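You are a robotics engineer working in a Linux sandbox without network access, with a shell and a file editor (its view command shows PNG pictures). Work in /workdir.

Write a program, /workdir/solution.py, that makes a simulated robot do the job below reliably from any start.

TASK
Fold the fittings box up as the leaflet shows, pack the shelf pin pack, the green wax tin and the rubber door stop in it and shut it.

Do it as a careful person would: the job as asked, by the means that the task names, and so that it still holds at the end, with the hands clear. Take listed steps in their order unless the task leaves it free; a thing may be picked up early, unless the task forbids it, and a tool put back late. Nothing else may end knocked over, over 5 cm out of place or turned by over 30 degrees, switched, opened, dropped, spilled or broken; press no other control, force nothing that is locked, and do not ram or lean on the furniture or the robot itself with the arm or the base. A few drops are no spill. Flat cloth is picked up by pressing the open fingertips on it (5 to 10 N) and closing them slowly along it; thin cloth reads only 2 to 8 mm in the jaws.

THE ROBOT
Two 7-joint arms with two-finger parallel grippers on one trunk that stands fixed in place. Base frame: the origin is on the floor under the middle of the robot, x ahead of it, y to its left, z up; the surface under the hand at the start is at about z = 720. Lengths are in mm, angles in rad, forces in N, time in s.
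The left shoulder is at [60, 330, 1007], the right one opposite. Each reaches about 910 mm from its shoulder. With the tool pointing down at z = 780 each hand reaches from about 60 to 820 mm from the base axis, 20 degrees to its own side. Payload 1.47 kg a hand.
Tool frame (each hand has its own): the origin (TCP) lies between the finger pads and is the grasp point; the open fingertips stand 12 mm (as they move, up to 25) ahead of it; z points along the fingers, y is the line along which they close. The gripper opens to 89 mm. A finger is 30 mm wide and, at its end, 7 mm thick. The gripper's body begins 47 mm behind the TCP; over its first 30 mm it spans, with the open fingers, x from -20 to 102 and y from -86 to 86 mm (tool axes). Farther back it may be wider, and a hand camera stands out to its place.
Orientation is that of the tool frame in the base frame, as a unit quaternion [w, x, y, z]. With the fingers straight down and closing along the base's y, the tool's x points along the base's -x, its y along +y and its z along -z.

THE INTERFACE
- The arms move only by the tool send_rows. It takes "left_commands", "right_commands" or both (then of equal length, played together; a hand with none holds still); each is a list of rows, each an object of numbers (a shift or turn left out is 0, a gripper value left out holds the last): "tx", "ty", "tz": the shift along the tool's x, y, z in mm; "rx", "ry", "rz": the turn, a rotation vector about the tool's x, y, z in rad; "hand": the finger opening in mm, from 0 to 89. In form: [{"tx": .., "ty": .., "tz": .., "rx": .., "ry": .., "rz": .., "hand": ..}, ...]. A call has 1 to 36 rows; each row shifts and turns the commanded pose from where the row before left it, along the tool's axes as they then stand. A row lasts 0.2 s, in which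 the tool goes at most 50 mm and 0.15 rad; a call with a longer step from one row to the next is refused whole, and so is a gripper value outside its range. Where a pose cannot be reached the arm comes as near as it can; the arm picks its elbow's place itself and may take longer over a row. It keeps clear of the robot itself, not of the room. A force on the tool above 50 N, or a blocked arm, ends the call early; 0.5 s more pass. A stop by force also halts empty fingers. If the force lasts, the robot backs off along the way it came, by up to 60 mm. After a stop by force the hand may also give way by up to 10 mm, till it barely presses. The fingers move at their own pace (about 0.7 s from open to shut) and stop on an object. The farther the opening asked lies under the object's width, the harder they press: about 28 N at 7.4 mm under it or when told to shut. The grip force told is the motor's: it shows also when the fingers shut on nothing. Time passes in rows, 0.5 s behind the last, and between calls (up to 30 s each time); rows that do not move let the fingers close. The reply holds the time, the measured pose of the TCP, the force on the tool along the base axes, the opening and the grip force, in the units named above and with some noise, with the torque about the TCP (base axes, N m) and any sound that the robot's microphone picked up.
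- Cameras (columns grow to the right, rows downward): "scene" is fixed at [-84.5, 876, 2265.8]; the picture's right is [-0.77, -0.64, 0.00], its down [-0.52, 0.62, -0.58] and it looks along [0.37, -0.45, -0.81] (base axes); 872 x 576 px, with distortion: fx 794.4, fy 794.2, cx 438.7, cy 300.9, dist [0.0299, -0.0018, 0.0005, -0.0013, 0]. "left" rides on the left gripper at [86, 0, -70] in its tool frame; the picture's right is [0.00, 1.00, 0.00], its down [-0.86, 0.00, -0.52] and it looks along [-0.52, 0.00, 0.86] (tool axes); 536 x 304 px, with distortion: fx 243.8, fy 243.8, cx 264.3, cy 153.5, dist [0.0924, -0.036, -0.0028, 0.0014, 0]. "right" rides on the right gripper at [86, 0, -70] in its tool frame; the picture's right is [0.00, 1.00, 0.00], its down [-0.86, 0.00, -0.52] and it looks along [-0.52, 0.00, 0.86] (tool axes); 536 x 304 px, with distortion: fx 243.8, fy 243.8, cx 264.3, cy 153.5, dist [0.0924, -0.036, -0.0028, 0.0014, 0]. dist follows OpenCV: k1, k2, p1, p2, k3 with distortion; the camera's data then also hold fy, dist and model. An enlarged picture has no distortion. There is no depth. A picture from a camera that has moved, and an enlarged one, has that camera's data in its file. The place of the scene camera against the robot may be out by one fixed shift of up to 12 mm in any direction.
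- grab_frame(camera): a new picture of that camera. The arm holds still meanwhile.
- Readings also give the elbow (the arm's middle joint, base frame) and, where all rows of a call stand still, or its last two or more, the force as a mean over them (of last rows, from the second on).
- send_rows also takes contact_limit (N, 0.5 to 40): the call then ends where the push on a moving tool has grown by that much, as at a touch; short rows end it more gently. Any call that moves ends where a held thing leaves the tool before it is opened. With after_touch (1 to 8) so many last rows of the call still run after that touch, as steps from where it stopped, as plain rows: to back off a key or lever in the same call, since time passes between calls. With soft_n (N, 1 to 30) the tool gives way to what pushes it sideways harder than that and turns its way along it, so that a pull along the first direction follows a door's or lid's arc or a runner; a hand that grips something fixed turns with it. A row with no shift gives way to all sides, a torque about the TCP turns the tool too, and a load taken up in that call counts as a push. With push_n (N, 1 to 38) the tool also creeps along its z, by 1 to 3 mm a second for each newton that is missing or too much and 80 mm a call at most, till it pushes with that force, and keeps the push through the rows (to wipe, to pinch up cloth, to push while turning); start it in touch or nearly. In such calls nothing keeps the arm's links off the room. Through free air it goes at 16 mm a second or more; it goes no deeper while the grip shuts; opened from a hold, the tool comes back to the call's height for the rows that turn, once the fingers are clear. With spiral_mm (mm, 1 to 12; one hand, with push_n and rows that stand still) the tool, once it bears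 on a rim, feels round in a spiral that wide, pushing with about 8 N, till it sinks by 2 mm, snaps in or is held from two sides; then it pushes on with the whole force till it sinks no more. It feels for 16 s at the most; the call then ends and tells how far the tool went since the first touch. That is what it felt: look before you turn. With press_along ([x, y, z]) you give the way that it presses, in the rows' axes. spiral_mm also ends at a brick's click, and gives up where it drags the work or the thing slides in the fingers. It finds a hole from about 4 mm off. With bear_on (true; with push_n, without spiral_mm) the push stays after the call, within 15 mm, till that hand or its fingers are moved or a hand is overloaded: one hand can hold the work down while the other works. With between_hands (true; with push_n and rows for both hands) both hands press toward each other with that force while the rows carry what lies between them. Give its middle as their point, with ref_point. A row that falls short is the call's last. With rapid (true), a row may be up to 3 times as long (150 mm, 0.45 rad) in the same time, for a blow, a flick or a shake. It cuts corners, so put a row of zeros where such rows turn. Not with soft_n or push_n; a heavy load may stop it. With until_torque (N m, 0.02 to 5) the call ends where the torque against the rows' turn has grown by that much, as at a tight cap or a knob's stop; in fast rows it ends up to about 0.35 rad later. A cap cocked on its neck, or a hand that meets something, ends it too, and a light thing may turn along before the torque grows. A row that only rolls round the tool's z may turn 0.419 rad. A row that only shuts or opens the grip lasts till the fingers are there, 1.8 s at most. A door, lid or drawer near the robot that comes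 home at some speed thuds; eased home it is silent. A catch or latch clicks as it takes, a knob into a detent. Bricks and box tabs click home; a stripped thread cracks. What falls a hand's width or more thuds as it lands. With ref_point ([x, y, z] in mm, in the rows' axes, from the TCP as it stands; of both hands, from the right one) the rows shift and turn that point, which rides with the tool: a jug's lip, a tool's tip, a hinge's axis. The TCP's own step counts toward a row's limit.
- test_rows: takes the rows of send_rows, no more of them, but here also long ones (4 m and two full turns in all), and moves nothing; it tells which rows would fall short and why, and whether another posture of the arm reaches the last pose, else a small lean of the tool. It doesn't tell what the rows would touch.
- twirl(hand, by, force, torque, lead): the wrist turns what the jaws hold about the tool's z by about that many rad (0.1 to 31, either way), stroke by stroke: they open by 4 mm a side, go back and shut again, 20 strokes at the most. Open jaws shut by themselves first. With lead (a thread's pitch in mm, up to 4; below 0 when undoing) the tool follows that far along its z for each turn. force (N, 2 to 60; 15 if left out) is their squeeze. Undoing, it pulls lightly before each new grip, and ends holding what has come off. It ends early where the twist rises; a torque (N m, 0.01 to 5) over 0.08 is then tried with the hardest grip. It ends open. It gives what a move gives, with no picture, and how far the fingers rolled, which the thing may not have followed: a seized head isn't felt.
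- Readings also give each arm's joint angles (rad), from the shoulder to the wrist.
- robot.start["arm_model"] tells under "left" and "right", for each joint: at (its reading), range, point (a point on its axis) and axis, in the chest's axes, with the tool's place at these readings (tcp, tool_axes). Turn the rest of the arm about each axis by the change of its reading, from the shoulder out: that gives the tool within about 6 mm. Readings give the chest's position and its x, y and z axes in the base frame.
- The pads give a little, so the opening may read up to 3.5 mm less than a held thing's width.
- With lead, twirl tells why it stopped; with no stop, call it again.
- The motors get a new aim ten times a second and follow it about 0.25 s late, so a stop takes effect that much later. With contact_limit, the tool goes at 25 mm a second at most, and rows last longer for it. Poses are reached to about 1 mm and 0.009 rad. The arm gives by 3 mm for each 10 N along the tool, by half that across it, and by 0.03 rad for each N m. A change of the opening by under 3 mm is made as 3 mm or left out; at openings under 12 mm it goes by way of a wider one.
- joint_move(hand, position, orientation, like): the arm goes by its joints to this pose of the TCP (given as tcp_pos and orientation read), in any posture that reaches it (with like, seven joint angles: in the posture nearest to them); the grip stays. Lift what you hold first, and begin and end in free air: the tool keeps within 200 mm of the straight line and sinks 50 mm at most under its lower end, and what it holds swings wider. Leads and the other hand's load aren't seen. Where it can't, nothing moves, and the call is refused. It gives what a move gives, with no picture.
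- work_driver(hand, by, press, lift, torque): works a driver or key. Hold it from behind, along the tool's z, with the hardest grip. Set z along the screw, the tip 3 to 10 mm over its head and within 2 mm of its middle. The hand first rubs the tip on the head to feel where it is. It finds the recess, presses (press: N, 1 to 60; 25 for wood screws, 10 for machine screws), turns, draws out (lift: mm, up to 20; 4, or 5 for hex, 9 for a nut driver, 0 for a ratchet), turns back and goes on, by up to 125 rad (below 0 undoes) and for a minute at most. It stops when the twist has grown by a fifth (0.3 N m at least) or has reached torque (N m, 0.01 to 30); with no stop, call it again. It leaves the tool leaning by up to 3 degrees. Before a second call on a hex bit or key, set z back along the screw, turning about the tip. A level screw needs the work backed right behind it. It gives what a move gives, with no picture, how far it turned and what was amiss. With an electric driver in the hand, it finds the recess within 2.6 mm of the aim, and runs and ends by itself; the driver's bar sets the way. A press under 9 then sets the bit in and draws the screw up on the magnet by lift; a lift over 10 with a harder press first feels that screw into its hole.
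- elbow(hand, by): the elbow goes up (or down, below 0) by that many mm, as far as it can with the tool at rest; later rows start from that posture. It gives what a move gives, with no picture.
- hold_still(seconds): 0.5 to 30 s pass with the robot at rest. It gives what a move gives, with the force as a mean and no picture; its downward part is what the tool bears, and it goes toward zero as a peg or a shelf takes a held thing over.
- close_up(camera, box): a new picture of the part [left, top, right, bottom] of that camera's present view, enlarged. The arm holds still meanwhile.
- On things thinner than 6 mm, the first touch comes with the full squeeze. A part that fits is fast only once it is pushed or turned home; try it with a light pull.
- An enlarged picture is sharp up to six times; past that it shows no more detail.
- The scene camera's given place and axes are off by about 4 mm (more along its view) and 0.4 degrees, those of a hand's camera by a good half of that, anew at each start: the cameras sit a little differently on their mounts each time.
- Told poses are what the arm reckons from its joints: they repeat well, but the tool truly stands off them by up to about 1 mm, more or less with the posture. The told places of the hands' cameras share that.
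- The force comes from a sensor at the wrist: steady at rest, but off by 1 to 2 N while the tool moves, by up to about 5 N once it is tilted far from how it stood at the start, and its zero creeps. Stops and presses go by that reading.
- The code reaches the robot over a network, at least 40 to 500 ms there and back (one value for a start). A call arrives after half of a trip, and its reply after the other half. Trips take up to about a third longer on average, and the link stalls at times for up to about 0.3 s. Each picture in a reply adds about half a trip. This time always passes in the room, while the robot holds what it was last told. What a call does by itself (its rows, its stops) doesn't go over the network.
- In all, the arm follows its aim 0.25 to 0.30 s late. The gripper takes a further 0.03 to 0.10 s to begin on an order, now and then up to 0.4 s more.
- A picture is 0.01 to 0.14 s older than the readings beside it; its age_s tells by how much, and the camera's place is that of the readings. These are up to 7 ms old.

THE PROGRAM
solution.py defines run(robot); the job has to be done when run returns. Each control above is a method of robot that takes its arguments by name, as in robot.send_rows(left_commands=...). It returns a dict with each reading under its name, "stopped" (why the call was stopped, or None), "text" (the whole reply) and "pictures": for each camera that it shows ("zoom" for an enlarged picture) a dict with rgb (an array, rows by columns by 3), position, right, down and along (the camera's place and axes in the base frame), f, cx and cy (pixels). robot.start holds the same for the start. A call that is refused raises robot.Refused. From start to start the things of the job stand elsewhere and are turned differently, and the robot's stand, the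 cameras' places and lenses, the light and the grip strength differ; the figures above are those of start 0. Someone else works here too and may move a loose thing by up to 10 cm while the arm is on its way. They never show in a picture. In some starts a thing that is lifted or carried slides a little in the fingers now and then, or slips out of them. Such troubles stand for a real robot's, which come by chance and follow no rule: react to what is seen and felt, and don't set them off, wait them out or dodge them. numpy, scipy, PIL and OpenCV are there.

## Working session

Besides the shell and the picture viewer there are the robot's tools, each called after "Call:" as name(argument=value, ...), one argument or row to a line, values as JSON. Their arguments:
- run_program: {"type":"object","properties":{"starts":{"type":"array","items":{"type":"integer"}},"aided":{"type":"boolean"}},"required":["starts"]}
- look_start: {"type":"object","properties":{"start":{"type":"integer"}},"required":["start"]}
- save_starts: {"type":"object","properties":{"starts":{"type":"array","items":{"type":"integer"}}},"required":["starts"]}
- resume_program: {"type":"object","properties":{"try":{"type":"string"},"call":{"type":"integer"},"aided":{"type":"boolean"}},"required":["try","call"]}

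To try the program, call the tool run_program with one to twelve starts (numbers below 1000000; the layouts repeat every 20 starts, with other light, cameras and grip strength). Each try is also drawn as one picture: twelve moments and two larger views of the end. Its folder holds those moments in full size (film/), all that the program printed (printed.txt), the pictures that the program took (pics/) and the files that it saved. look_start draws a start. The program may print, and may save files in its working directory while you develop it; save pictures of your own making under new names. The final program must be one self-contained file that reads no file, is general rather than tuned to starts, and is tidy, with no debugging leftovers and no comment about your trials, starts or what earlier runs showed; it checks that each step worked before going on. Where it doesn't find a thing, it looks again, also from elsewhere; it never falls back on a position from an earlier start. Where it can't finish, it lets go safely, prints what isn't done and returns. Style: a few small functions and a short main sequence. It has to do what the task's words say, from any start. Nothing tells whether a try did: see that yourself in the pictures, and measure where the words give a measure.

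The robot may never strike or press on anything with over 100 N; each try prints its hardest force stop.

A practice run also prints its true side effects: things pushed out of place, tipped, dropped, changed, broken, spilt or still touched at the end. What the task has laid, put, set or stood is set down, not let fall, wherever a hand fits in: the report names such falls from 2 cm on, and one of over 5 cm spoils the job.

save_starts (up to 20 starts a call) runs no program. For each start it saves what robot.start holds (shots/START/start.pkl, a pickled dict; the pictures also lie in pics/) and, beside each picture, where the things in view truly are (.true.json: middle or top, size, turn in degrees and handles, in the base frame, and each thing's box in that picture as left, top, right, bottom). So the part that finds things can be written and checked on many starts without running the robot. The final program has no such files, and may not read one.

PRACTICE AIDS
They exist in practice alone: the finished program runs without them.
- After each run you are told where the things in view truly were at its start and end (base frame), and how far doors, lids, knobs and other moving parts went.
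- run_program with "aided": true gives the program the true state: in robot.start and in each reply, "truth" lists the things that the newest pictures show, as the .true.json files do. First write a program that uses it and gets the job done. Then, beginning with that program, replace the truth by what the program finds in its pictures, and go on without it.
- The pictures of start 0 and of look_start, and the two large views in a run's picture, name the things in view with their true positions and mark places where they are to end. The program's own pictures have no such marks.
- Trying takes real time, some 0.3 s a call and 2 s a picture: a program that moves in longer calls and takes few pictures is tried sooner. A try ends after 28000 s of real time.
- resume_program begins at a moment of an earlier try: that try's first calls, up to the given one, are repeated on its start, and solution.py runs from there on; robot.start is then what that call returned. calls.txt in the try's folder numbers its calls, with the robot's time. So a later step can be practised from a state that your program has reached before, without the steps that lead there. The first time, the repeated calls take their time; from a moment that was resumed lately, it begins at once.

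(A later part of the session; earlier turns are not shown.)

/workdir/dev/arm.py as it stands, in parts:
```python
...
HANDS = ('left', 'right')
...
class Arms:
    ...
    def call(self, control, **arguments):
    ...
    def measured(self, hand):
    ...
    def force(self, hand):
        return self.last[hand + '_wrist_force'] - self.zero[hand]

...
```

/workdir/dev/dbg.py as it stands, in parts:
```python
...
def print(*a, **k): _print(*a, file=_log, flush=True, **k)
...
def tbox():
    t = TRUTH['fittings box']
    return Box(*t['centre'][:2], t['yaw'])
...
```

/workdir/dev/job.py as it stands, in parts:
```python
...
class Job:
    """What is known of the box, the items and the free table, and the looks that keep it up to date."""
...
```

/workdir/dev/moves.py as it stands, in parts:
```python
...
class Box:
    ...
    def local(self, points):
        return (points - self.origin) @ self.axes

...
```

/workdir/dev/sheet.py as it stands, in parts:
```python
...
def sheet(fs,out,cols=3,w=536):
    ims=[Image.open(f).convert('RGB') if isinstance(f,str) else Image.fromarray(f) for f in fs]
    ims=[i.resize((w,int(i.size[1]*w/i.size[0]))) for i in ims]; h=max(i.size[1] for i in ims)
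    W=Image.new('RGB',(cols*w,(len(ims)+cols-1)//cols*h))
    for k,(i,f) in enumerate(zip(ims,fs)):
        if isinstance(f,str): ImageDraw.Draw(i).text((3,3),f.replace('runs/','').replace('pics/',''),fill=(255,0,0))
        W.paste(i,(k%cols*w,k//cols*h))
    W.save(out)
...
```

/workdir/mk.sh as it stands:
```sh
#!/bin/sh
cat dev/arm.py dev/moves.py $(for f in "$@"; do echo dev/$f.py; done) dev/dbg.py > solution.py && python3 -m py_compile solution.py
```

View /workdir/runs/095_start635/film.png

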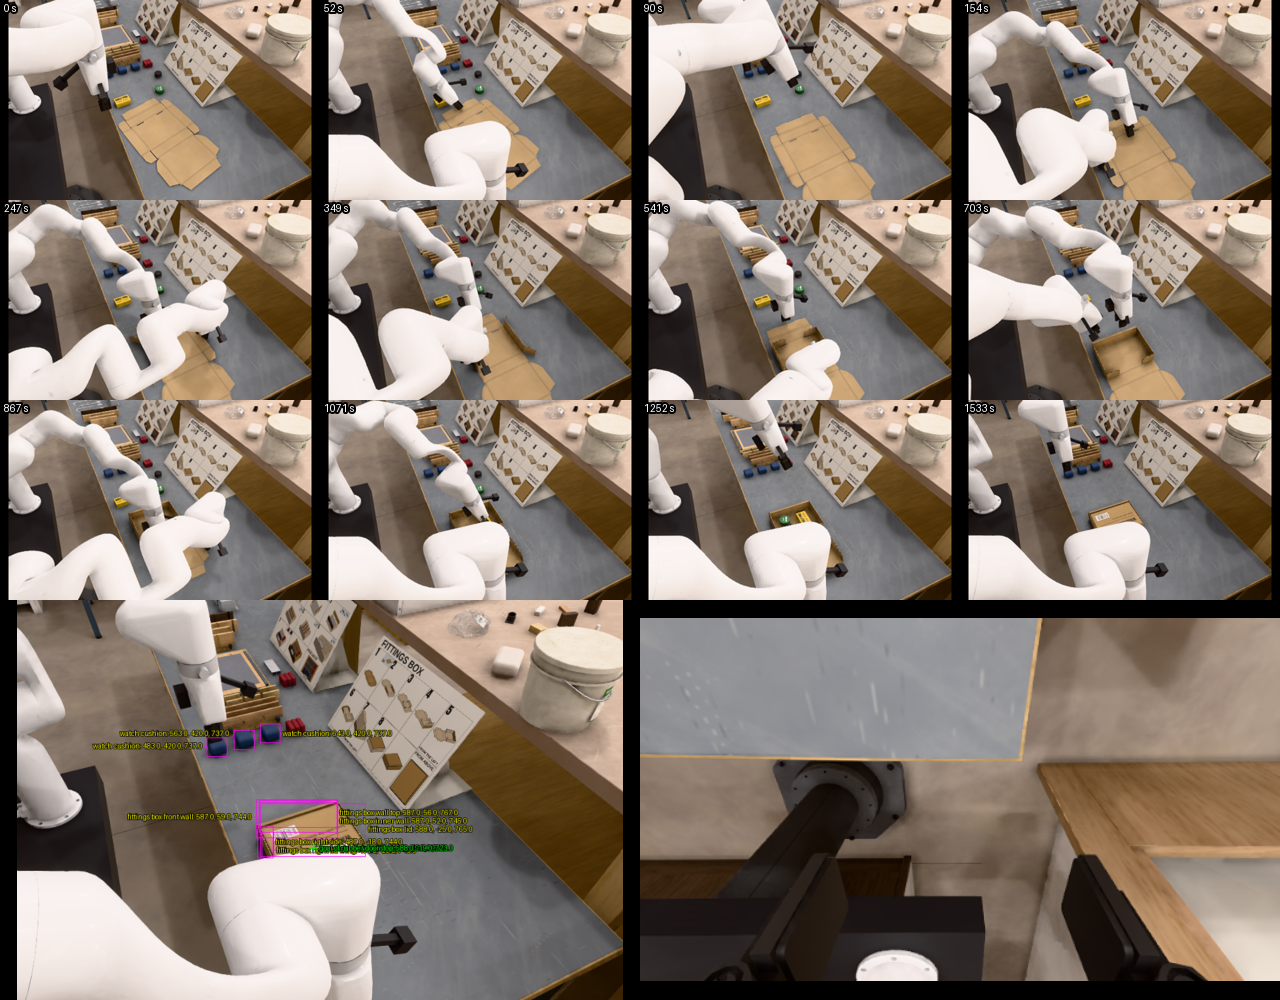

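```bash
cd /workdir; cat > dev/contact.py <<'E'
import sys,glob
from PIL import Image, ImageDraw
run=sys.argv[1]; fs=sys.argv[2:]
ps=[glob.glob(f'runs/{run}/pics/{int(f):03d}_*.png')[0] for f in fs]
ims=[Image.open(p).convert('RGB') for p in ps]
W,H=ims[0].size
s=Image.new('RGB',(W*3,H*((len(ims)+2)//3)))
for i,(im,p) in enumerate(zip(ims,ps)):
    ImageDraw.Draw(im).text((4,4),p.split('/')[-1],fill=(255,0,0)); s.paste(im,((i%3)*W,(i//3)*H))
s.save('view/sheet.png')
E
python3 dev/contact.py 095_start635 556 567 572 578 581 590 594 600 612 617 623 649
```

```text
(no output)
```

View /workdir/view/sheet.png

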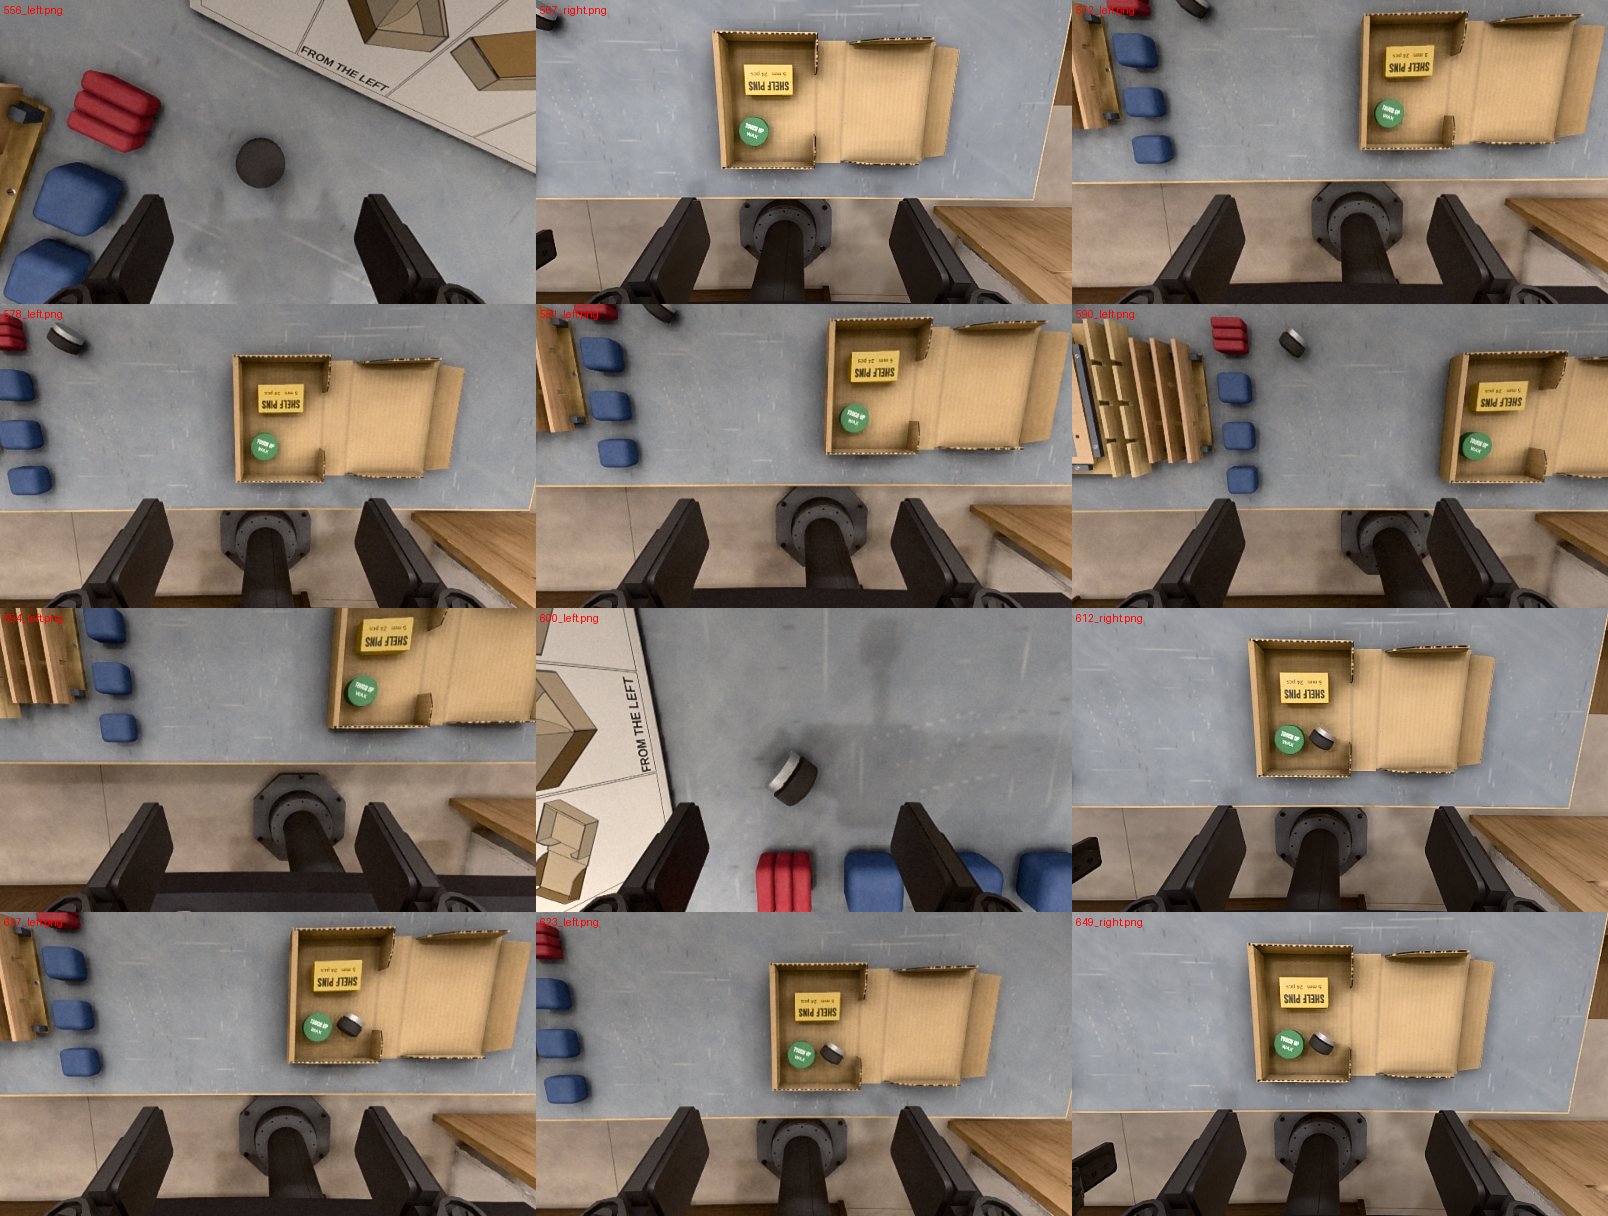

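```bash
cd /workdir; grep grab_frame runs/095_start635/calls.txt | head -18 | tr '\n' ';'; python3 dev/contact.py 095_start635 220 259 285 348; sed -n 236,272p runs/095_start635/calls.txt | tr '\n' ';'
```

```text
5 11.2 s grab_frame;8 15.6 s grab_frame;13 24.3 s grab_frame;16 27.8 s grab_frame;21 34.7 s grab_frame;44 92.0 s grab_frame;47 95.5 s grab_frame;52 105.5 s grab_frame;86 196.9 s grab_frame;124 290.4 s grab_frame;159 375.2 s grab_frame;181 430.4 s grab_frame;216 513.5 s grab_frame;241 568.4 s grab_frame;299 713.5 s grab_frame;310 740.9 s grab_frame;313 745.1 s grab_frame;347 832.4 s grab_frame;236 561.3 s send_rows;237 564.2 s joint_move;238 565.1 s send_rows;239 567.3 s joint_move;240 568.2 s send_rows;241 568.4 s grab_frame;242 571.0 s joint_move;243 572.0 s send_rows;244 574.5 s joint_move;245 575.9 s send_rows;246 580.3 s send_rows;247 581.8 s send_rows;248 583.8 s send_rows;249 585.5 s send_rows;250 586.9 s send_rows;251 589.8 s joint_move;252 590.8 s send_rows;253 595.6 s send_rows;254 597.1 s send_rows;255 599.9 s send_rows;256 602.5 s send_rows;257 604.6 s send_rows;258 606.6 s send_rows;259 608.5 s send_rows;260 610.3 s send_rows;261 611.9 s send_rows;262 613.6 s joint_move;263 614.6 s send_rows;264 619.3 s send_rows;265 620.5 s send_rows;266 626.9 s send_rows;267 630.2 s send_rows;268 634.2 s send_rows;269 635.8 s send_rows;270 643.7 s send_rows;271 645.5 s send_rows;272 648.5 s send_rows;
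```

View /workdir/view/sheet.png

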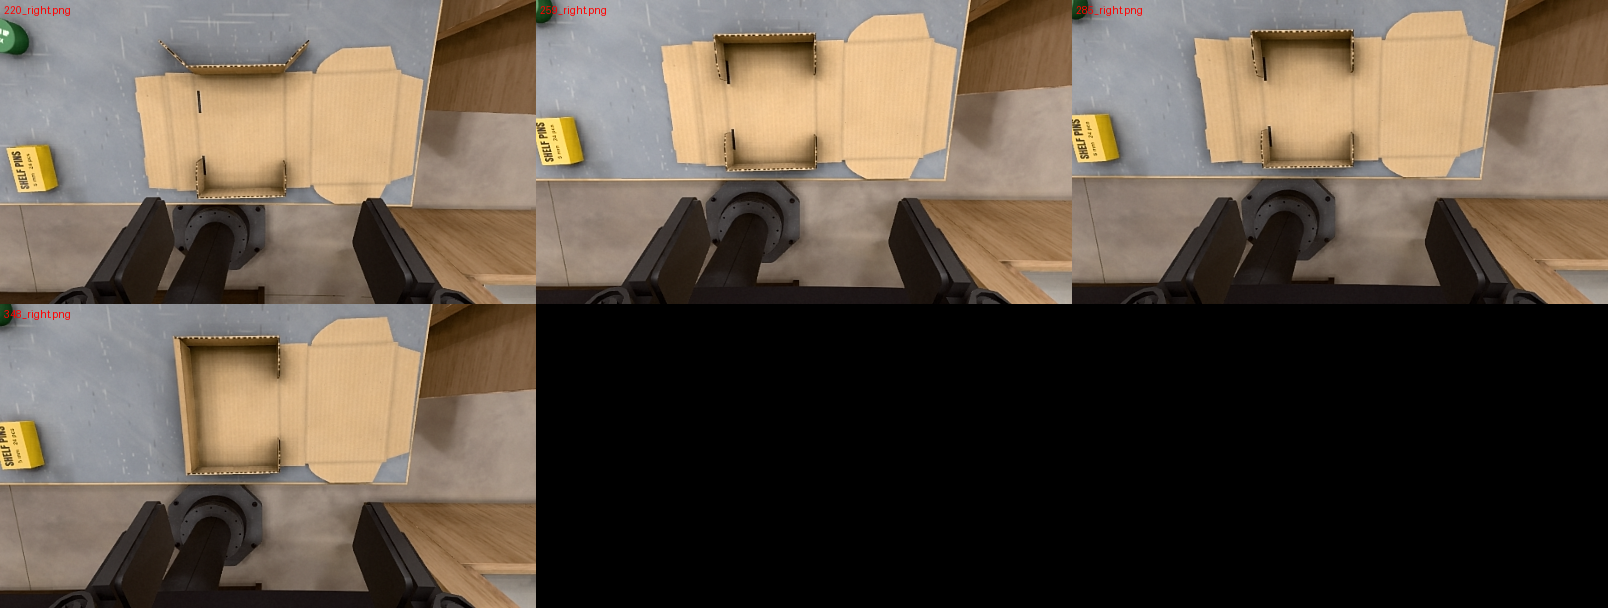

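```bash
cd /workdir; sed -n 216,238p runs/095_start635/calls.txt | tr '\n' ';'; sed -n 242,262p runs/095_start635/calls.txt | tr '\n' ';'
cat > dev/e.py <<'E'

def run(robot):
    job = Job(robot)
    print(robot.start['text'][:1500])
    job.arms.call('hold_still', seconds=0.5)
    for h in HANDS:
        m = job.arms.measured(h); print(h, tbox().local(m.tip), m.lean, m.heading, job.arms.force(h))
E
./mk.sh see job e
```

```text
216 513.5 s grab_frame;217 516.0 s joint_move;218 517.0 s send_rows;219 519.5 s joint_move;220 521.1 s send_rows;221 525.5 s send_rows;222 527.0 s send_rows;223 529.0 s send_rows;224 530.8 s send_rows;225 532.1 s send_rows;226 534.9 s joint_move;227 535.9 s send_rows;228 540.7 s send_rows;229 542.2 s send_rows;230 544.8 s send_rows;231 547.4 s send_rows;232 549.5 s send_rows;233 553.3 s send_rows;234 555.6 s send_rows;235 558.1 s send_rows;236 561.3 s send_rows;237 564.2 s joint_move;238 565.1 s send_rows;242 571.0 s joint_move;243 572.0 s send_rows;244 574.5 s joint_move;245 575.9 s send_rows;246 580.3 s send_rows;247 581.8 s send_rows;248 583.8 s send_rows;249 585.5 s send_rows;250 586.9 s send_rows;251 589.8 s joint_move;252 590.8 s send_rows;253 595.6 s send_rows;254 597.1 s send_rows;255 599.9 s send_rows;256 602.5 s send_rows;257 604.6 s send_rows;258 606.6 s send_rows;259 608.5 s send_rows;260 610.3 s send_rows;261 611.9 s send_rows;262 613.6 s joint_move;
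```

Call:
resume_program(
  try="095_start635",
  call=232,
  aided=true,
)

```text
start 635: the program ran to its end; ended at 551 s after 1 calls; force stops 0; side effects: fb box is still touched; fb box inner is still touched; picture: runs/096_start635/film.png
truly, at the start (base frame, mm): fittings box middle [592.0, -46.0, 722.0], turned -167.0 degrees; shelf pin pack middle [488.0, 175.0, 733.0], turned 3.0 degrees; fittings box inside top [593.0, -48.0, 723.0], turned -167.0 degrees; green wax tin middle [695.0, 179.0, 732.0], turned -108.0 degrees; rubber door stop middle [739.0, 300.0, 735.0], turned 87.0 degrees; fittings box right side middle [471.0, -75.0, 722.0], turned to -0.0 degrees (shut 90.0, open 0.0); fittings box right back ear middle [494.0, -171.0, 722.0], turned to 0.0 degrees (shut 90.0, open 0.0); fittings box right front ear middle [448.0, 24.0, 722.0], turned to -0.0 degrees (shut 90.0, open 0.0); watch cushion middle [483.0, 420.0, 737.0], turned -90.0 degrees; fittings box right lid wing middle [526.0, -263.0, 721.0], turned to 0.0 degrees (shut 90.0, open 0.0); watch cushion middle [563.0, 420.0, 737.0], turned -90.0 degrees; fittings box back wall middle [615.0, -143.0, 722.0], turned to -0.1 degrees (shut 90.0, open 0.0); fittings box inner wall middle [558.0, 100.0, 722.0], turned to 0.0 degrees (shut 90.0, open 0.0); fittings box front wall middle [569.0, 50.0, 722.0], turned to -0.0 degrees (shut 90.0, open 0.0); fittings box wall top middle [563.0, 76.0, 722.0], turned to 0.0 degrees (shut 90.0, open 0.0); fittings box lid middle [637.0, -234.0, 721.0], turned to 0.1 degrees (shut 90.0, open 0.0)
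truly, at the end (base frame, mm): fittings box middle [550.0, -177.0, 721.0], turned -179.0 degrees; shelf pin pack middle [488.0, 175.0, 733.0], turned 3.0 degrees; fittings box inside top [550.0, -179.0, 723.0], turned -179.0 degrees; green wax tin middle [695.0, 179.0, 732.0], turned -108.0 degrees; rubber door stop middle [739.0, 300.0, 735.0], turned 87.0 degrees; fittings box inner wall middle [546.0, -26.0, 721.0], turned to 0.1 degrees (shut 90.0, open 0.0); fittings box back wall middle [552.0, -276.0, 721.0], turned to 0.0 degrees (shut 90.0, open 0.0); fittings box wall top middle [547.0, -52.0, 722.0], turned to -0.2 degrees (shut 90.0, open 0.0); fittings box right back ear middle [476.0, -252.0, 744.0], turned to 89.3 degrees (shut 90.0, open 0.0); fittings box front wall middle [547.0, -78.0, 722.0], turned to 0.0 degrees (shut 90.0, open 0.0); fittings box left back ear middle [627.0, -249.0, 744.0], turned to 89.4 degrees (shut 90.0, open 0.0); fittings box right side middle [449.0, -179.0, 744.0], turned to 90.8 degrees (shut 90.0, open 0.0); fittings box left side middle [651.0, -174.0, 744.0], turned to 90.9 degrees (shut 90.0, open 0.0); fittings box right front ear middle [475.0, -105.0, 744.0], turned to 89.8 degrees (shut 90.0, open 0.0); fittings box left front ear middle [621.0, -102.0, 744.0], turned to 90.0 degrees (shut 90.0, open 0.0); fittings box lid middle [554.0, -370.0, 721.0], turned to -0.0 degrees (shut 90.0, open 0.0)
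truly, parts that move: fittings box right side turns from 90 (shut) to 0 (open) degrees: -0 at the start, -0 to 161.2 on the way, 90.8 at the end; fittings box right back ear turns from 90 (shut) to 0 (open) degrees: 0 at the start, -78.9 to 169.2 on the way, 89.3 at the end; fittings box right front ear turns from 90 (shut) to 0 (open) degrees: -0 at the start, -78.9 to 169.7 on the way, 89.8 at the end; fittings box right lid wing turns from 90 (shut) to 0 (open) degrees: 0 at the start, 0 to 0.1 on the way, 0.1 at the end; fittings box back wall turns from 90 (shut) to 0 (open) degrees: -0.1 at the start, -0.1 to 0.1 on the way, 0 at the end; fittings box inner wall turns from 90 (shut) to 0 (open) degrees: 0 at the start, 0 to 0.4 on the way, 0.1 at the end; fittings box front wall turns from 90 (shut) to 0 (open) degrees: -0 at the start, -0.6 to -0 on the way, 0 at the end; fittings box wall top turns from 90 (shut) to 0 (open) degrees: 0 at the start, -0.2 to 0.2 on the way, -0.2 at the end
```

Call:
resume_program(
  try="095_start635",
  call=233,
  aided=true,
)

```text
start 635: the program ran to its end; ended at 555 s after 1 calls; force stops 0; side effects: fb box is still touched; fb box inner is still touched; picture: runs/097_start635/film.png
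truly, at the start (base frame, mm): fittings box middle [592.0, -46.0, 722.0], turned -167.0 degrees; shelf pin pack middle [488.0, 175.0, 733.0], turned 3.0 degrees; fittings box inside top [593.0, -48.0, 723.0], turned -167.0 degrees; green wax tin middle [695.0, 179.0, 732.0], turned -108.0 degrees; rubber door stop middle [739.0, 300.0, 735.0], turned 87.0 degrees; fittings box right side middle [471.0, -75.0, 722.0], turned to -0.0 degrees (shut 90.0, open 0.0); fittings box right back ear middle [494.0, -171.0, 722.0], turned to 0.0 degrees (shut 90.0, open 0.0); fittings box right front ear middle [448.0, 24.0, 722.0], turned to -0.0 degrees (shut 90.0, open 0.0); watch cushion middle [483.0, 420.0, 737.0], turned -90.0 degrees; fittings box right lid wing middle [526.0, -263.0, 721.0], turned to 0.0 degrees (shut 90.0, open 0.0); watch cushion middle [563.0, 420.0, 737.0], turned -90.0 degrees; fittings box back wall middle [615.0, -143.0, 722.0], turned to -0.1 degrees (shut 90.0, open 0.0); fittings box inner wall middle [558.0, 100.0, 722.0], turned to 0.0 degrees (shut 90.0, open 0.0); fittings box front wall middle [569.0, 50.0, 722.0], turned to -0.0 degrees (shut 90.0, open 0.0); fittings box wall top middle [563.0, 76.0, 722.0], turned to 0.0 degrees (shut 90.0, open 0.0); fittings box lid middle [637.0, -234.0, 721.0], turned to 0.1 degrees (shut 90.0, open 0.0)
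truly, at the end (base frame, mm): fittings box middle [550.0, -177.0, 721.0], turned -179.0 degrees; shelf pin pack middle [488.0, 175.0, 733.0], turned 3.0 degrees; fittings box inside top [550.0, -179.0, 723.0], turned -179.0 degrees; green wax tin middle [695.0, 179.0, 732.0], turned -108.0 degrees; rubber door stop middle [739.0, 300.0, 735.0], turned 87.0 degrees; fittings box inner wall middle [546.0, -32.0, 740.0], turned to 14.7 degrees (shut 90.0, open 0.0); fittings box back wall middle [552.0, -276.0, 721.0], turned to 0.0 degrees (shut 90.0, open 0.0); fittings box wall top middle [547.0, -52.0, 725.0], turned to 20.8 degrees (shut 90.0, open 0.0); fittings box left back ear middle [627.0, -249.0, 744.0], turned to 89.4 degrees (shut 90.0, open 0.0); fittings box front wall middle [547.0, -78.0, 723.0], turned to 2.8 degrees (shut 90.0, open 0.0); fittings box right side middle [449.0, -179.0, 744.0], turned to 90.8 degrees (shut 90.0, open 0.0); fittings box left side middle [651.0, -175.0, 744.0], turned to 90.9 degrees (shut 90.0, open 0.0); fittings box right front ear middle [475.0, -106.0, 744.0], turned to 89.8 degrees (shut 90.0, open 0.0); fittings box left front ear middle [621.0, -102.0, 744.0], turned to 90.0 degrees (shut 90.0, open 0.0); fittings box lid middle [554.0, -370.0, 721.0], turned to -0.0 degrees (shut 90.0, open 0.0); fittings box left lid wing middle [669.0, -370.0, 722.0], turned to 0.1 degrees (shut 90.0, open 0.0)
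truly, parts that move: fittings box right side turns from 90 (shut) to 0 (open) degrees: -0 at the start, -0 to 90.8 on the way, 90.8 at the end; fittings box right back ear turns from 90 (shut) to 0 (open) degrees: 0 at the start, 0 to 0 on the way, 0 at the end; fittings box right front ear turns from 90 (shut) to 0 (open) degrees: -0 at the start, -0 to 89.8 on the way, 89.8 at the end; fittings box right lid wing turns from 90 (shut) to 0 (open) degrees: 0 at the start, 0 to 0 on the way, 0 at the end; fittings box back wall turns from 90 (shut) to 0 (open) degrees: -0.1 at the start, -0.1 to 0 on the way, 0 at the end; fittings box inner wall turns from 90 (shut) to 0 (open) degrees: 0 at the start, 0 to 14.7 on the way, 14.7 at the end; fittings box front wall turns from 90 (shut) to 0 (open) degrees: -0 at the start, -0 to 4.6 on the way, 2.8 at the end; fittings box wall top turns from 90 (shut) to 0 (open) degrees: 0 at the start, -0.2 to 20.8 on the way, 20.8 at the end
```

```bash
cd /workdir; cut -c1-300 runs/096_start635/log.txt | grep -v "joint\|elbow\|chest" | head -30; echo; cut -c1-300 runs/097_start635/log.txt | grep -v "joint\|elbow\|chest"| head -30; echo; for r in runs/08[2-7]_*; do echo $r; grep "catch:\|lift:\|tilt:" $r/log.txt | grep "L(-\?[0-9]*,-1[2-9]" | cut -c1-170; done | head -90
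```

```text
t: 549.5
left_tcp_pos: [544.9, -2.4, 744.5]
left_orientation: [-0.044, 0.999, 0.013, -0.002]
left_wrist_force: [-1.1, 15.8, 6.9]
left_mean force: [-1.24, 15.85, 6.96]
left_moment: [0.23, 0.02, 0.02]
left_opening: 0.0
left_grasp_force: 21.9
right_tcp_pos: [549.0, -232.6, 745.2]
right_orientation: [-0.216, 0.976, 0.011, 0.005]
right_wrist_force: [-0.4, -7.4, 30.8]
right_mean force: [-0.29, -7.39, 30.93]
right_moment: [0.03, 0.2, 0.14]
right_opening: 0.0
right_grasp_force: 22.5
[1]  L(2,-177,0.3) F(1,-16,7) R(2,45,3.2) F(1,8,31)  Lback_ear=89 Lfront_ear=90 Lside=91 Rback_ear=89 Rfront_ear=90 Rside=91 box=(550,-177,721,181,0) pack=(488,175,733,3,0) tin=(695,179,732,252,0) stop=(739,300,735,87,0) 
left [   2.1 -176.8    0.3] [ 0.3 -5. ] 1.4910972858595812 [-1.2 15.9  6.9]
right [ 1.7 45.4  3.2] [ -0.3 -25. ] 1.1740527601985207 [-0.4 -7.7 31.1]

t: 553.3
left_tcp_pos: [545.1, -11.6, 775.4]
left_orientation: [-0.043, 0.999, 0.013, -0.002]
left_wrist_force: [0.6, 14.6, 5.2]
left_moment: [0.21, 0.06, 0.01]
left_opening: 0.0
left_grasp_force: 22.9
right_tcp_pos: [548.8, -232.6, 745.3]
right_orientation: [-0.216, 0.976, 0.01, 0.005]
right_wrist_force: [-0.5, -7.5, 31.1]
right_moment: [0.01, 0.22, 0.13]
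right_opening: 0.0
right_grasp_force: 22.0
[1]  L(2,-167,31.5) F(-1,-14,5) R(2,45,3.3) F(1,8,31)  front_wall=3 inner_wall=15 Lback_ear=89 Lfront_ear=90 Lside=91 Rfront_ear=90 Rside=91 wall_top=20 box=(550,-177,721,181,0) pack=(488,175,733,3,0) tin=(695,179,732,252,0) stop=(739,300,735,87,0) 
left [   1.8 -166.6   31.5] [ 0.3 -4.9] 1.4910972858595812 [ 0.9 13.7  5.1]
right [ 1.9 45.3  3.3] [ -0.3 -25. ] 1.1740527601985207 [-0.6 -7.6 31.3]

runs/082_start20
runs/082_start21
runs/082_start23
runs/082_start24
runs/082_start30
runs/082_start35
runs/083_start24
runs/084_start24
runs/085_start24
runs/086_start35
runs/087_start28
runs/087_start33
runs/087_start34
runs/087_start36
runs/087_start37
runs/087_start44
runs/087_start55
```

Call:
resume_program(
  try="095_start635",
  call=234,
  aided=true,
)

```text
start 635: the program ran to its end; ended at 557 s after 1 calls; force stops 1, the hardest at 50 N; side effects: fb box is still touched; picture: runs/098_start635/film.png
truly, at the start (base frame, mm): fittings box middle [592.0, -46.0, 722.0], turned -167.0 degrees; shelf pin pack middle [488.0, 175.0, 733.0], turned 3.0 degrees; fittings box inside top [593.0, -48.0, 723.0], turned -167.0 degrees; green wax tin middle [695.0, 179.0, 732.0], turned -108.0 degrees; rubber door stop middle [739.0, 300.0, 735.0], turned 87.0 degrees; fittings box right side middle [471.0, -75.0, 722.0], turned to -0.0 degrees (shut 90.0, open 0.0); fittings box right back ear middle [494.0, -171.0, 722.0], turned to 0.0 degrees (shut 90.0, open 0.0); fittings box right front ear middle [448.0, 24.0, 722.0], turned to -0.0 degrees (shut 90.0, open 0.0); watch cushion middle [483.0, 420.0, 737.0], turned -90.0 degrees; fittings box right lid wing middle [526.0, -263.0, 721.0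], turned to 0.0 degrees (shut 90.0, open 0.0); watch cushion middle [563.0, 420.0, 737.0], turned -90.0 degrees; fittings box back wall middle [615.0, -143.0, 722.0], turned to -0.1 degrees (shut 90.0, open 0.0); fittings box inner wall middle [558.0, 100.0, 722.0], turned to 0.0 degrees (shut 90.0, open 0.0); fittings box front wall middle [569.0, 50.0, 722.0], turned to -0.0 degrees (shut 90.0, open 0.0); fittings box wall top middle [563.0, 76.0, 722.0], turned to 0.0 degrees (shut 90.0, open 0.0); fittings box lid middle [637.0, -234.0, 721.0], turned to 0.1 degrees (shut 90.0, open 0.0)
truly, at the end (base frame, mm): fittings box middle [551.0, -178.0, 721.0], turned -179.0 degrees; shelf pin pack middle [488.0, 175.0, 733.0], turned 3.0 degrees; fittings box inside top [551.0, -180.0, 723.0], turned -179.0 degrees; green wax tin middle [695.0, 179.0, 732.0], turned -108.0 degrees; rubber door stop middle [739.0, 300.0, 735.0], turned 87.0 degrees; fittings box back wall middle [553.0, -278.0, 721.0], turned to 0.0 degrees (shut 90.0, open 0.0); fittings box inner wall middle [548.0, -32.0, 735.0], turned to 25.5 degrees (shut 90.0, open 0.0); fittings box wall top middle [548.0, -53.0, 722.0], turned to 8.3 degrees (shut 90.0, open 0.0); fittings box front wall middle [549.0, -79.0, 722.0], turned to 0.0 degrees (shut 90.0, open 0.0); fittings box left back ear middle [628.0, -250.0, 744.0], turned to 89.3 degrees (shut 90.0, open 0.0); fittings box right front ear middle [477.0, -107.0, 744.0], turned to 89.8 degrees (shut 90.0, open 0.0); fittings box left front ear middle [622.0, -104.0, 744.0], turned to 89.9 degrees (shut 90.0, open 0.0); fittings box right side middle [450.0, -181.0, 744.0], turned to 90.8 degrees (shut 90.0, open 0.0); fittings box left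 side middle [652.0, -176.0, 744.0], turned to 90.9 degrees (shut 90.0, open 0.0); fittings box lid middle [555.0, -372.0, 721.0], turned to -0.0 degrees (shut 90.0, open 0.0); fittings box left lid wing middle [669.0, -372.0, 722.0], turned to 0.1 degrees (shut 90.0, open 0.0)
truly, parts that move: fittings box right side turns from 90 (shut) to 0 (open) degrees: -0 at the start, -0 to 90.8 on the way, 90.8 at the end; fittings box right back ear turns from 90 (shut) to 0 (open) degrees: 0 at the start, 0 to 0 on the way, 0 at the end; fittings box right front ear turns from 90 (shut) to 0 (open) degrees: -0 at the start, -0 to 89.8 on the way, 89.8 at the end; fittings box right lid wing turns from 90 (shut) to 0 (open) degrees: 0 at the start, 0 to 0 on the way, 0 at the end; fittings box back wall turns from 90 (shut) to 0 (open) degrees: -0.1 at the start, -0.1 to 0 on the way, 0 at the end; fittings box inner wall turns from 90 (shut) to 0 (open) degrees: 0 at the start, 0 to 25.5 on the way, 25.5 at the end; fittings box front wall turns from 90 (shut) to 0 (open) degrees: -0 at the start, -0 to 4.6 on the way, 0 at the end; fittings box wall top turns from 90 (shut) to 0 (open) degrees: 0 at the start, -0.2 to 16.7 on the way, 8.3 at the end
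```

```bash
cd /workdir; cut -c1-300 runs/098_start635/log.txt | grep -v "joint\|elbow\|chest"| head -30; for r in runs/08[2-7]_*; do echo $r; grep -B3 -m1 "raise_front" $r/log.txt | cut -c1-170;  grep -m1 -B8 "raise_front" $r/log.txt | grep "action" | cut -c1-190; done | head -120
```

```text
t: 555.6
left_tcp_pos: [545.2, -37.6, 786.9]
left_orientation: [-0.003, 1.0, 0.01, -0.004]
left_wrist_force: [0.8, 0.6, 0.3]
left_moment: [-0.09, 0.14, -0.01]
left_opening: 0.0
left_grasp_force: 23.0
right_tcp_pos: [550.2, -234.0, 746.6]
right_orientation: [-0.221, 0.975, 0.009, 0.005]
right_wrist_force: [-1.0, -1.2, 3.3]
right_moment: [-0.01, 0.02, 0.03]
right_opening: 0.0
right_grasp_force: 22.1
stops so far: 1, the hardest at 50 N
stopped in row 7 (left hand): the force on the tool passed its limit at 50 N (the readings are from after the stop); the commanded pose is now the measured one
[1]  R(1,45,4.6) F(0,1,4)  inner_wall=26 Lback_ear=89 Lfront_ear=90 Lside=91 Rfront_ear=90 Rside=91 wall_top=8 box=(551,-178,721,181,0) pack=(488,175,733,3,0) tin=(695,179,732,252,0) stop=(739,300,735,87,0) 
left [   1.8 -141.3   44.3] [ 0.2 -0.2] 1.2604563125235018 [0.3 0.5 0.8]
right [ 1.4 45.5  4.6] [ -0.4 -25.4] 1.1752568324799313 [-0.4 -1.3  3.7]
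runs/082_start20
[237] fold_flat_panel:361<action:1008 L(-24,-167,25.2) F(1,-17,8) R(1,44,3.4) F(1,8,31)  inner_wall=15 wall_top=24 
[238] fold_flat_panel:362<action:1008 L(-24,-142,40.6) F(1,-5,6) R(1,44,3.5) F(1,2,30)  inner_wall=53 wall_top=27 
[239] fold_flat_panel:370<action:1008 L(-23,-188,13.9) F(0,0,0) R(1,44,3.5) F(1,2,30)  inner_wall=24 wall_top=11 
[240] raise_front:435<action:1010 L(-24,-184,4.8) F(1,-0,0) R(1,44,3.5) F(1,2,30)   
[232] fold_flat_panel:346<action:1008 L(-24,-178,0.4) F(-0,-5,6) R(-0,45,3.4) F(1,1,30)   
[233] fold_flat_panel:347<action:1008 L(-25,-177,0.1) F(0,-12,5) R(-0,45,3.4) F(1,7,31)   
[234] fold_flat_panel:353<action:1008 L(-25,-177,0.1) F(1,-15,6) R(-0,45,3.4) F(1,7,31)   
[235] fold_flat_panel:358<action:1008 L(-25,-167,28.7) F(-1,-15,5) R(-0,45,3.4) F(1,7,31)  front_wall=2 inner_wall=15 wall_top=19 
[236] fold_flat_panel:360<action:1008 L(-25,-177,0.0) F(2,-6,1) R(-0,45,3.4) F(1,2,30)  front_wall=-0 inner_wall=-0 wall_top=5 
[237] fold_flat_panel:361<action:1008 L(-24,-167,25.2) F(1,-17,8) R(1,44,3.4) F(1,8,31)  inner_wall=15 wall_top=24 
[238] fold_flat_panel:362<action:1008 L(-24,-142,40.6) F(1,-5,6) R(1,44,3.5) F(1,2,30)  inner_wall=53 wall_top=27 
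[239] fold_flat_panel:370<action:1008 L(-23,-188,13.9) F(0,0,0) R(1,44,3.5) F(1,2,30)  inner_wall=24 wall_top=11 
[240] raise_front:435<action:1010 L(-24,-184,4.8) F(1,-0,0) R(1,44,3.5) F(1,2,30)   
runs/082_start21
[269] fold_flat_panel:361<action:1008 L(-20,-153,24.5) F(0,-0,0) R(3,45,3.3) F(1,7,32)   
[270] fold_flat_panel:362<action:1008 L(-23,-138,38.3) F(0,0,0) R(3,45,3.3) F(-0,1,30)   
[271] fold_flat_panel:370<action:1008 L(-26,-186,14.6) F(1,-0,-0) R(3,45,3.3) F(0,1,30)   
[272] raise_front:435<action:1010 L(-25,-180,6.0) F(0,-1,2) R(3,45,3.3) F(0,1,30)   
[264] fold_flat_panel:346<action:1008 L(-24,-178,0.1) F(1,-6,6) R(3,45,3.4) F(-0,1,30)   
[265] fold_flat_panel:347<action:1008 L(-24,-176,0.1) F(1,-13,4) R(3,45,3.3) F(2,7,31)   
[266] fold_flat_panel:353<action:1008 L(-24,-176,0.1) F(1,-15,4) R(3,45,3.3) F(2,7,31)   
[267] fold_flat_panel:358<action:1008 L(-24,-168,28.6) F(1,-17,5) R(3,45,3.3) F(2,7,31)  front_wall=5 inner_wall=14 wall_top=15 
[268] fold_flat_panel:360<action:1008 L(-26,-174,2.8) F(1,-1,3) R(3,45,3.3) F(-0,1,30)  front_wall=0 inner_wall=0 wall_top=-0 
[269] fold_flat_panel:361<action:1008 L(-20,-153,24.5) F(0,-0,0) R(3,45,3.3) F(1,7,32)   
[270] fold_flat_panel:362<action:1008 L(-23,-138,38.3) F(0,0,0) R(3,45,3.3) F(-0,1,30)   
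[271] fold_flat_panel:370<action:1008 L(-26,-186,14.6) F(1,-0,-0) R(3,45,3.3) F(0,1,30)   
[272] raise_front:435<action:1010 L(-25,-180,6.0) F(0,-1,2) R(3,45,3.3) F(0,1,30)   
runs/082_start23
[220] fold_flat_panel:361<action:1008 L(-22,-154,25.8) F(0,0,-1) R(-0,45,3.4) F(1,8,30)   
[221] fold_flat_panel:362<action:1008 L(-24,-139,39.0) F(-0,0,-0) R(-0,44,3.5) F(1,1,29)   
[222] fold_flat_panel:370<action:1008 L(-26,-188,15.0) F(0,0,-0) R(-0,44,3.5) F(1,1,29)   
[223] raise_front:435<action:1010 L(-27,-182,6.1) F(-0,1,-1) R(-0,44,3.5) F(1,1,29)   
[215] fold_flat_panel:346<action:1008 L(-26,-178,0.5) F(2,-5,5) R(-0,45,3.5) F(1,1,29)   
[216] fold_flat_panel:347<action:1008 L(-26,-177,0.4) F(1,-14,4) R(-0,45,3.5) F(-0,7,30)   
[217] fold_flat_panel:353<action:1008 L(-26,-177,0.4) F(1,-15,5) R(-0,45,3.5) F(0,8,30)   
[218] fold_flat_panel:358<action:1008 L(-26,-168,29.9) F(0,-15,4) R(-0,45,3.5) F(1,8,30)  front_wall=5 inner_wall=14 wall_top=15 
[219] fold_flat_panel:360<action:1008 L(-27,-173,2.9) F(-0,-1,3) R(-0,45,3.5) F(1,1,29)  front_wall=0 inner_wall=0 wall_top=-0 
[220] fold_flat_panel:361<action:1008 L(-22,-154,25.8) F(0,0,-1) R(-0,45,3.4) F(1,8,30)   
[221] fold_flat_panel:362<action:1008 L(-24,-139,39.0) F(-0,0,-0) R(-0,44,3.5) F(1,1,29)   
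[222] fold_flat_panel:370<action:1008 L(-26,-188,15.0) F(0,0,-0) R(-0,44,3.5) F(1,1,29)   
[223] raise_front:435<action:1010 L(-27,-182,6.1) F(-0,1,-1) R(-0,44,3.5) F(1,1,29)   
runs/082_start24
[199] fold_flat_panel:361<action:1008 L(-24,-167,26.3) F(-0,-16,7) R(0,44,3.3) F(1,8,31)  inner_wall=16 wall_top=26 box=(554,-188,721,178,0) 
[200] fold_flat_panel:362<action:1008 L(-24,-143,42.6) F(2,-6,8) R(-0,44,3.5) F(0,2,30)  inner_wall=18 wall_top=58 
[201] fold_flat_panel:370<action:1008 L(-23,-188,15.3) F(-0,0,0) R(-0,44,3.5) F(0,2,30)  inner_wall=6 wall_top=27 
[202] raise_front:435<action:1010 L(-23,-185,5.6) F(-1,0,-0) R(-0,44,3.5) F(-0,1,30)   
[194] fold_flat_panel:346<action:1008 L(-22,-178,0.2) F(1,-5,5) R(0,44,3.3) F(1,1,30)   
[195] fold_flat_panel:347<action:1008 L(-22,-177,0.3) F(-1,-12,3) R(0,44,3.2) F(1,7,31)   
[196] fold_flat_panel:353<action:1008 L(-22,-177,0.5) F(2,-16,5) R(0,45,3.2) F(1,7,31)   
[197] fold_flat_panel:358<action:1008 L(-22,-165,30.0) F(0,-14,6) R(0,45,3.2) F(1,7,32)  inner_wall=15 wall_top=25 
[198] fold_flat_panel:360<action:1008 L(-23,-178,0.0) F(2,-7,1) R(0,45,3.3) F(1,1,31)  inner_wall=0 wall_top=6 
[199] fold_flat_panel:361<action:1008 L(-24,-167,26.3) F(-0,-16,7) R(0,44,3.3) F(1,8,31)  inner_wall=16 wall_top=26 box=(554,-188,721,178,0) 
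[200] fold_flat_panel:362<action:1008 L(-24,-143,42.6) F(2,-6,8) R(-0,44,3.5) F(0,2,30)  inner_wall=18 wall_top=58 
[201] fold_flat_panel:370<action:1008 L(-23,-188,15.3) F(-0,0,0) R(-0,44,3.5) F(0,2,30)  inner_wall=6 wall_top=27 
[202] raise_front:435<action:1010 L(-23,-185,5.6) F(-1,0,-0) R(-0,44,3.5) F(-0,1,30)   
runs/082_start30
[250] fold_flat_panel:361<action:1008 L(-19,-155,23.7) F(0,-0,-0) R(-1,44,3.9) F(0,7,31)   
[251] fold_flat_panel:362<action:1008 L(-22,-139,37.2) F(-1,-0,-0) R(-1,44,3.9) F(0,1,30)   
[252] fold_flat_panel:370<action:1008 L(-23,-188,14.6) F(0,-0,0) R(-1,44,3.9) F(0,1,30)   
[253] raise_front:435<action:1010 L(-23,-183,5.6) F(0,0,0) R(-1,44,3.9) F(1,2,30)   
[245] fold_flat_panel:346<action:1008 L(-26,-180,0.1) F(2,-8,6) R(-1,45,3.9) F(-1,0,28)   
[246] fold_flat_panel:347<action:1008 L(-26,-177,0.3) F(0,-12,4) R(-1,44,3.9) F(1,8,31)   
[247] fold_flat_panel:353<action:1008 L(-26,-177,0.3) F(2,-15,5) R(-1,44,3.9) F(1,8,30)   
[248] fold_flat_panel:358<action:1008 L(-23,-169,28.8) F(1,-16,5) R(-1,44,3.9) F(1,8,31)  front_wall=4 inner_wall=14 wall_top=15 
[249] fold_flat_panel:360<action:1008 L(-23,-176,2.9) F(2,-3,4) R(-1,44,3.9) F(-0,1,29)  front_wall=0 inner_wall=-0 wall_top=-0 
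[250] fold_flat_panel:361<action:1008 L(-19,-155,23.7) F(0,-0,-0) R(-1,44,3.9) F(0,7,31)   
[251] fold_flat_panel:362<action:1008 L(-22,-139,37.2) F(-1,-0,-0) R(-1,44,3.9) F(0,1,30)   
[252] fold_flat_panel:370<action:1008 L(-23,-188,14.6) F(0,-0,0) R(-1,44,3.9) F(0,1,30)   
[253] raise_front:435<action:1010 L(-23,-183,5.6) F(0,0,0) R(-1,44,3.9) F(1,2,30)   
runs/082_start35
[237] fold_flat_panel:361<action:1008 L(-27,-167,30.0) F(-1,-13,11) R(-2,44,3.5) F(0,8,31)  inner_wall=34 wall_top=19 
[238] fold_flat_panel:362<action:1008 L(-24,-146,39.6) F(-0,-4,3) R(-2,44,3.5) F(2,3,31)  front_wall=1 inner_wall=57 
[239] fold_flat_panel:370<action:1008 L(-24,-191,15.0) F(-0,0,0) R(-2,44,3.5) F(2,3,31)  inner_wall=27 wall_top=7 
[240] raise_front:435<action:1010 L(-25,-187,5.8) F(-1,0,-1) R(-2,44,3.5) F(1,2,30)   
[232] fold_flat_panel:343<action:1008 L(-29,-184,0.4) F(-1,0,1) R(-2,44,3.5) F(-0,1,30)   
[233] fold_flat_panel:346<action:1008 L(-28,-181,0.3) F(1,-9,7) R(-2,44,3.5) F(-0,0,29)   
[234] fold_flat_panel:347<action:1008 L(-28,-179,0.2) F(0,-17,4) R(-1,44,3.4) F(-0,7,31)   
[235] fold_flat_panel:358<action:1008 L(-26,-168,31.1) F(-1,-13,6) R(-2,44,3.2) F(0,7,31)  inner_wall=21 wall_top=19 
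[236] fold_flat_panel:360<action:1008 L(-26,-184,0.3) F(2,-12,2) R(-2,44,3.5) F(1,2,31)  inner_wall=5 wall_top=3 box=(551,-178,721,181,0) 
[237] fold_flat_panel:361<action:1008 L(-27,-167,30.0) F(-1,-13,11) R(-2,44,3.5) F(0,8,31)  inner_wall=34 wall_top=19 
[238] fold_flat_panel:362<action:1008 L(-24,-146,39.6) F(-0,-4,3) R(-2,44,3.5) F(2,3,31)  front_wall=1 inner_wall=57 
[239] fold_flat_panel:370<action:1008 L(-24,-191,15.0) F(-0,0,0) R(-2,44,3.5) F(2,3,31)  inner_wall=27 wall_top=7 
[240] raise_front:435<action:1010 L(-25,-187,5.8) F(-1,0,-1) R(-2,44,3.5) F(1,2,30)   
runs/083_start24
runs/084_start24
runs/085_start24
runs/086_start35
[234] action:1044<fold_front:1056 L(-1,-165,30.7) F(0,-14,6) R(-2,45,3.3) F(1,8,31)  inner_wall=18 wall_top=22 
[235] action:1044<fold_front:1056 L(-2,-140,44.5) F(2,-6,11) R(-2,45,3.4) F(1,2,30)  inner_wall=63 wall_top=18 
[236] action:1044<fold_front:1056 L(-1,-186,14.8) F(-0,-0,-0) R(-2,45,3.4) F(1,2,30)  inner_wall=28 wall_top=7 
[237] raise_front:457<action:1046 L(-26,-183,6.0) F(-1,-0,-1) R(-2,45,3.4) F(1,2,30)   
[229] action:1041<fold_front:1056 L(-2,-185,5.1) F(-0,0,1) R(-2,44,3.4) F(-0,1,29)   
[230] action:1041<fold_front:1056 L(-2,-184,0.4) F(0,-1,3) R(-2,44,3.4) F(-0,1,29)   
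[231] action:1041<fold_front:1056 L(-2,-178,0.3) F(1,-6,6) R(-2,44,3.4) F(-1,1,29)   
[232] action:1041<fold_front:1056 L(-1,-177,0.3) F(-1,-13,3) R(-2,44,3.3) F(1,8,31)   
[233] action:1041<fold_front:1056 L(-1,-177,0.3) F(1,-17,5) R(-2,44,3.3) F(1,8,31)   
[234] action:1044<fold_front:1056 L(-1,-165,30.7) F(0,-14,6) R(-2,45,3.3) F(1,8,31)  inner_wall=18 wall_top=22 
[235] action:1044<fold_front:1056 L(-2,-140,44.5) F(2,-6,11) R(-2,45,3.4) F(1,2,30)  inner_wall=63 wall_top=18 
[236] action:1044<fold_front:1056 L(-1,-186,14.8) F(-0,-0,-0) R(-2,45,3.4) F(1,2,30)  inner_wall=28 wall_top=7 
[237] raise_front:457<action:1046 L(-26,-183,6.0) F(-1,-0,-1) R(-2,45,3.4) F(1,2,30)   
runs/087_start28
[205] action:1044<fold_front:1056 L(2,-165,30.4) F(1,-14,6) R(2,45,3.3) F(1,8,32)  inner_wall=16 wall_top=24 
[206] action:1044<fold_front:1056 L(1,-141,39.6) F(1,-5,4) R(2,45,3.3) F(2,2,32)  inner_wall=62 wall_top=22 
[207] action:1044<fold_front:1056 L(1,-188,14.9) F(0,-0,0) R(2,45,3.3) F(2,2,32)  inner_wall=27 wall_top=8 
[208] raise_front:457<action:1046 L(-23,-183,5.3) F(2,-2,-1) R(2,45,3.3) F(2,2,32)   
[200] action:1041<fold_front:1056 L(1,-184,5.4) F(-2,1,0) R(2,45,3.3) F(2,1,32)   
[201] action:1041<fold_front:1056 L(0,-184,0.1) F(1,-2,3) R(2,45,3.3) F(2,1,32)   
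[202] action:1041<fold_front:1056 L(2,-178,0.3) F(3,-7,6) R(2,45,3.3) F(1,1,32)   
[203] action:1041<fold_front:1056 L(2,-177,0.2) F(1,-14,5) R(2,45,3.3) F(2,7,33)   
[204] action:1041<fold_front:1056 L(2,-176,0.3) F(2,-17,7) R(2,45,3.3) F(2,7,33)   
[205] action:1044<fold_front:1056 L(2,-165,30.4) F(1,-14,6) R(2,45,3.3) F(1,8,32)  inner_wall=16 wall_top=24 
[206] action:1044<fold_front:1056 L(1,-141,39.6) F(1,-5,4) R(2,45,3.3) F(2,2,32)  inner_wall=62 wall_top=22 
[207] action:1044<fold_front:1056 L(1,-188,14.9) F(0,-0,0) R(2,45,3.3) F(2,2,32)  inner_wall=27 wall_top=8 
[208] raise_front:457<action:1046 L(-23,-183,5.3) F(2,-2,-1) R(2,45,3.3) F(2,2,32)   
runs/087_start33
[248] action:1044<fold_front:1056 L(3,-165,30.8) F(-1,-13,4) R(2,46,2.3) F(1,8,31)  front_wall=1 inner_wall=15 wall_top=24 
[249] action:1044<fold_front:1056 L(2,-139,47.3) F(3,-8,16) R(1,45,2.4) F(-1,1,29)  front_wall=-0 wall_top=63 
[250] action:1044<fold_front:1056 L(3,-188,15.5) F(-0,0,-0) R(1,45,2.4) F(-0,1,30)  inner_wall=2 wall_top=27 
[251] raise_front:457<action:1046 L(-22,-183,6.1) F(-0,-0,-0) R(1,45,2.3) F(2,2,31)   
```

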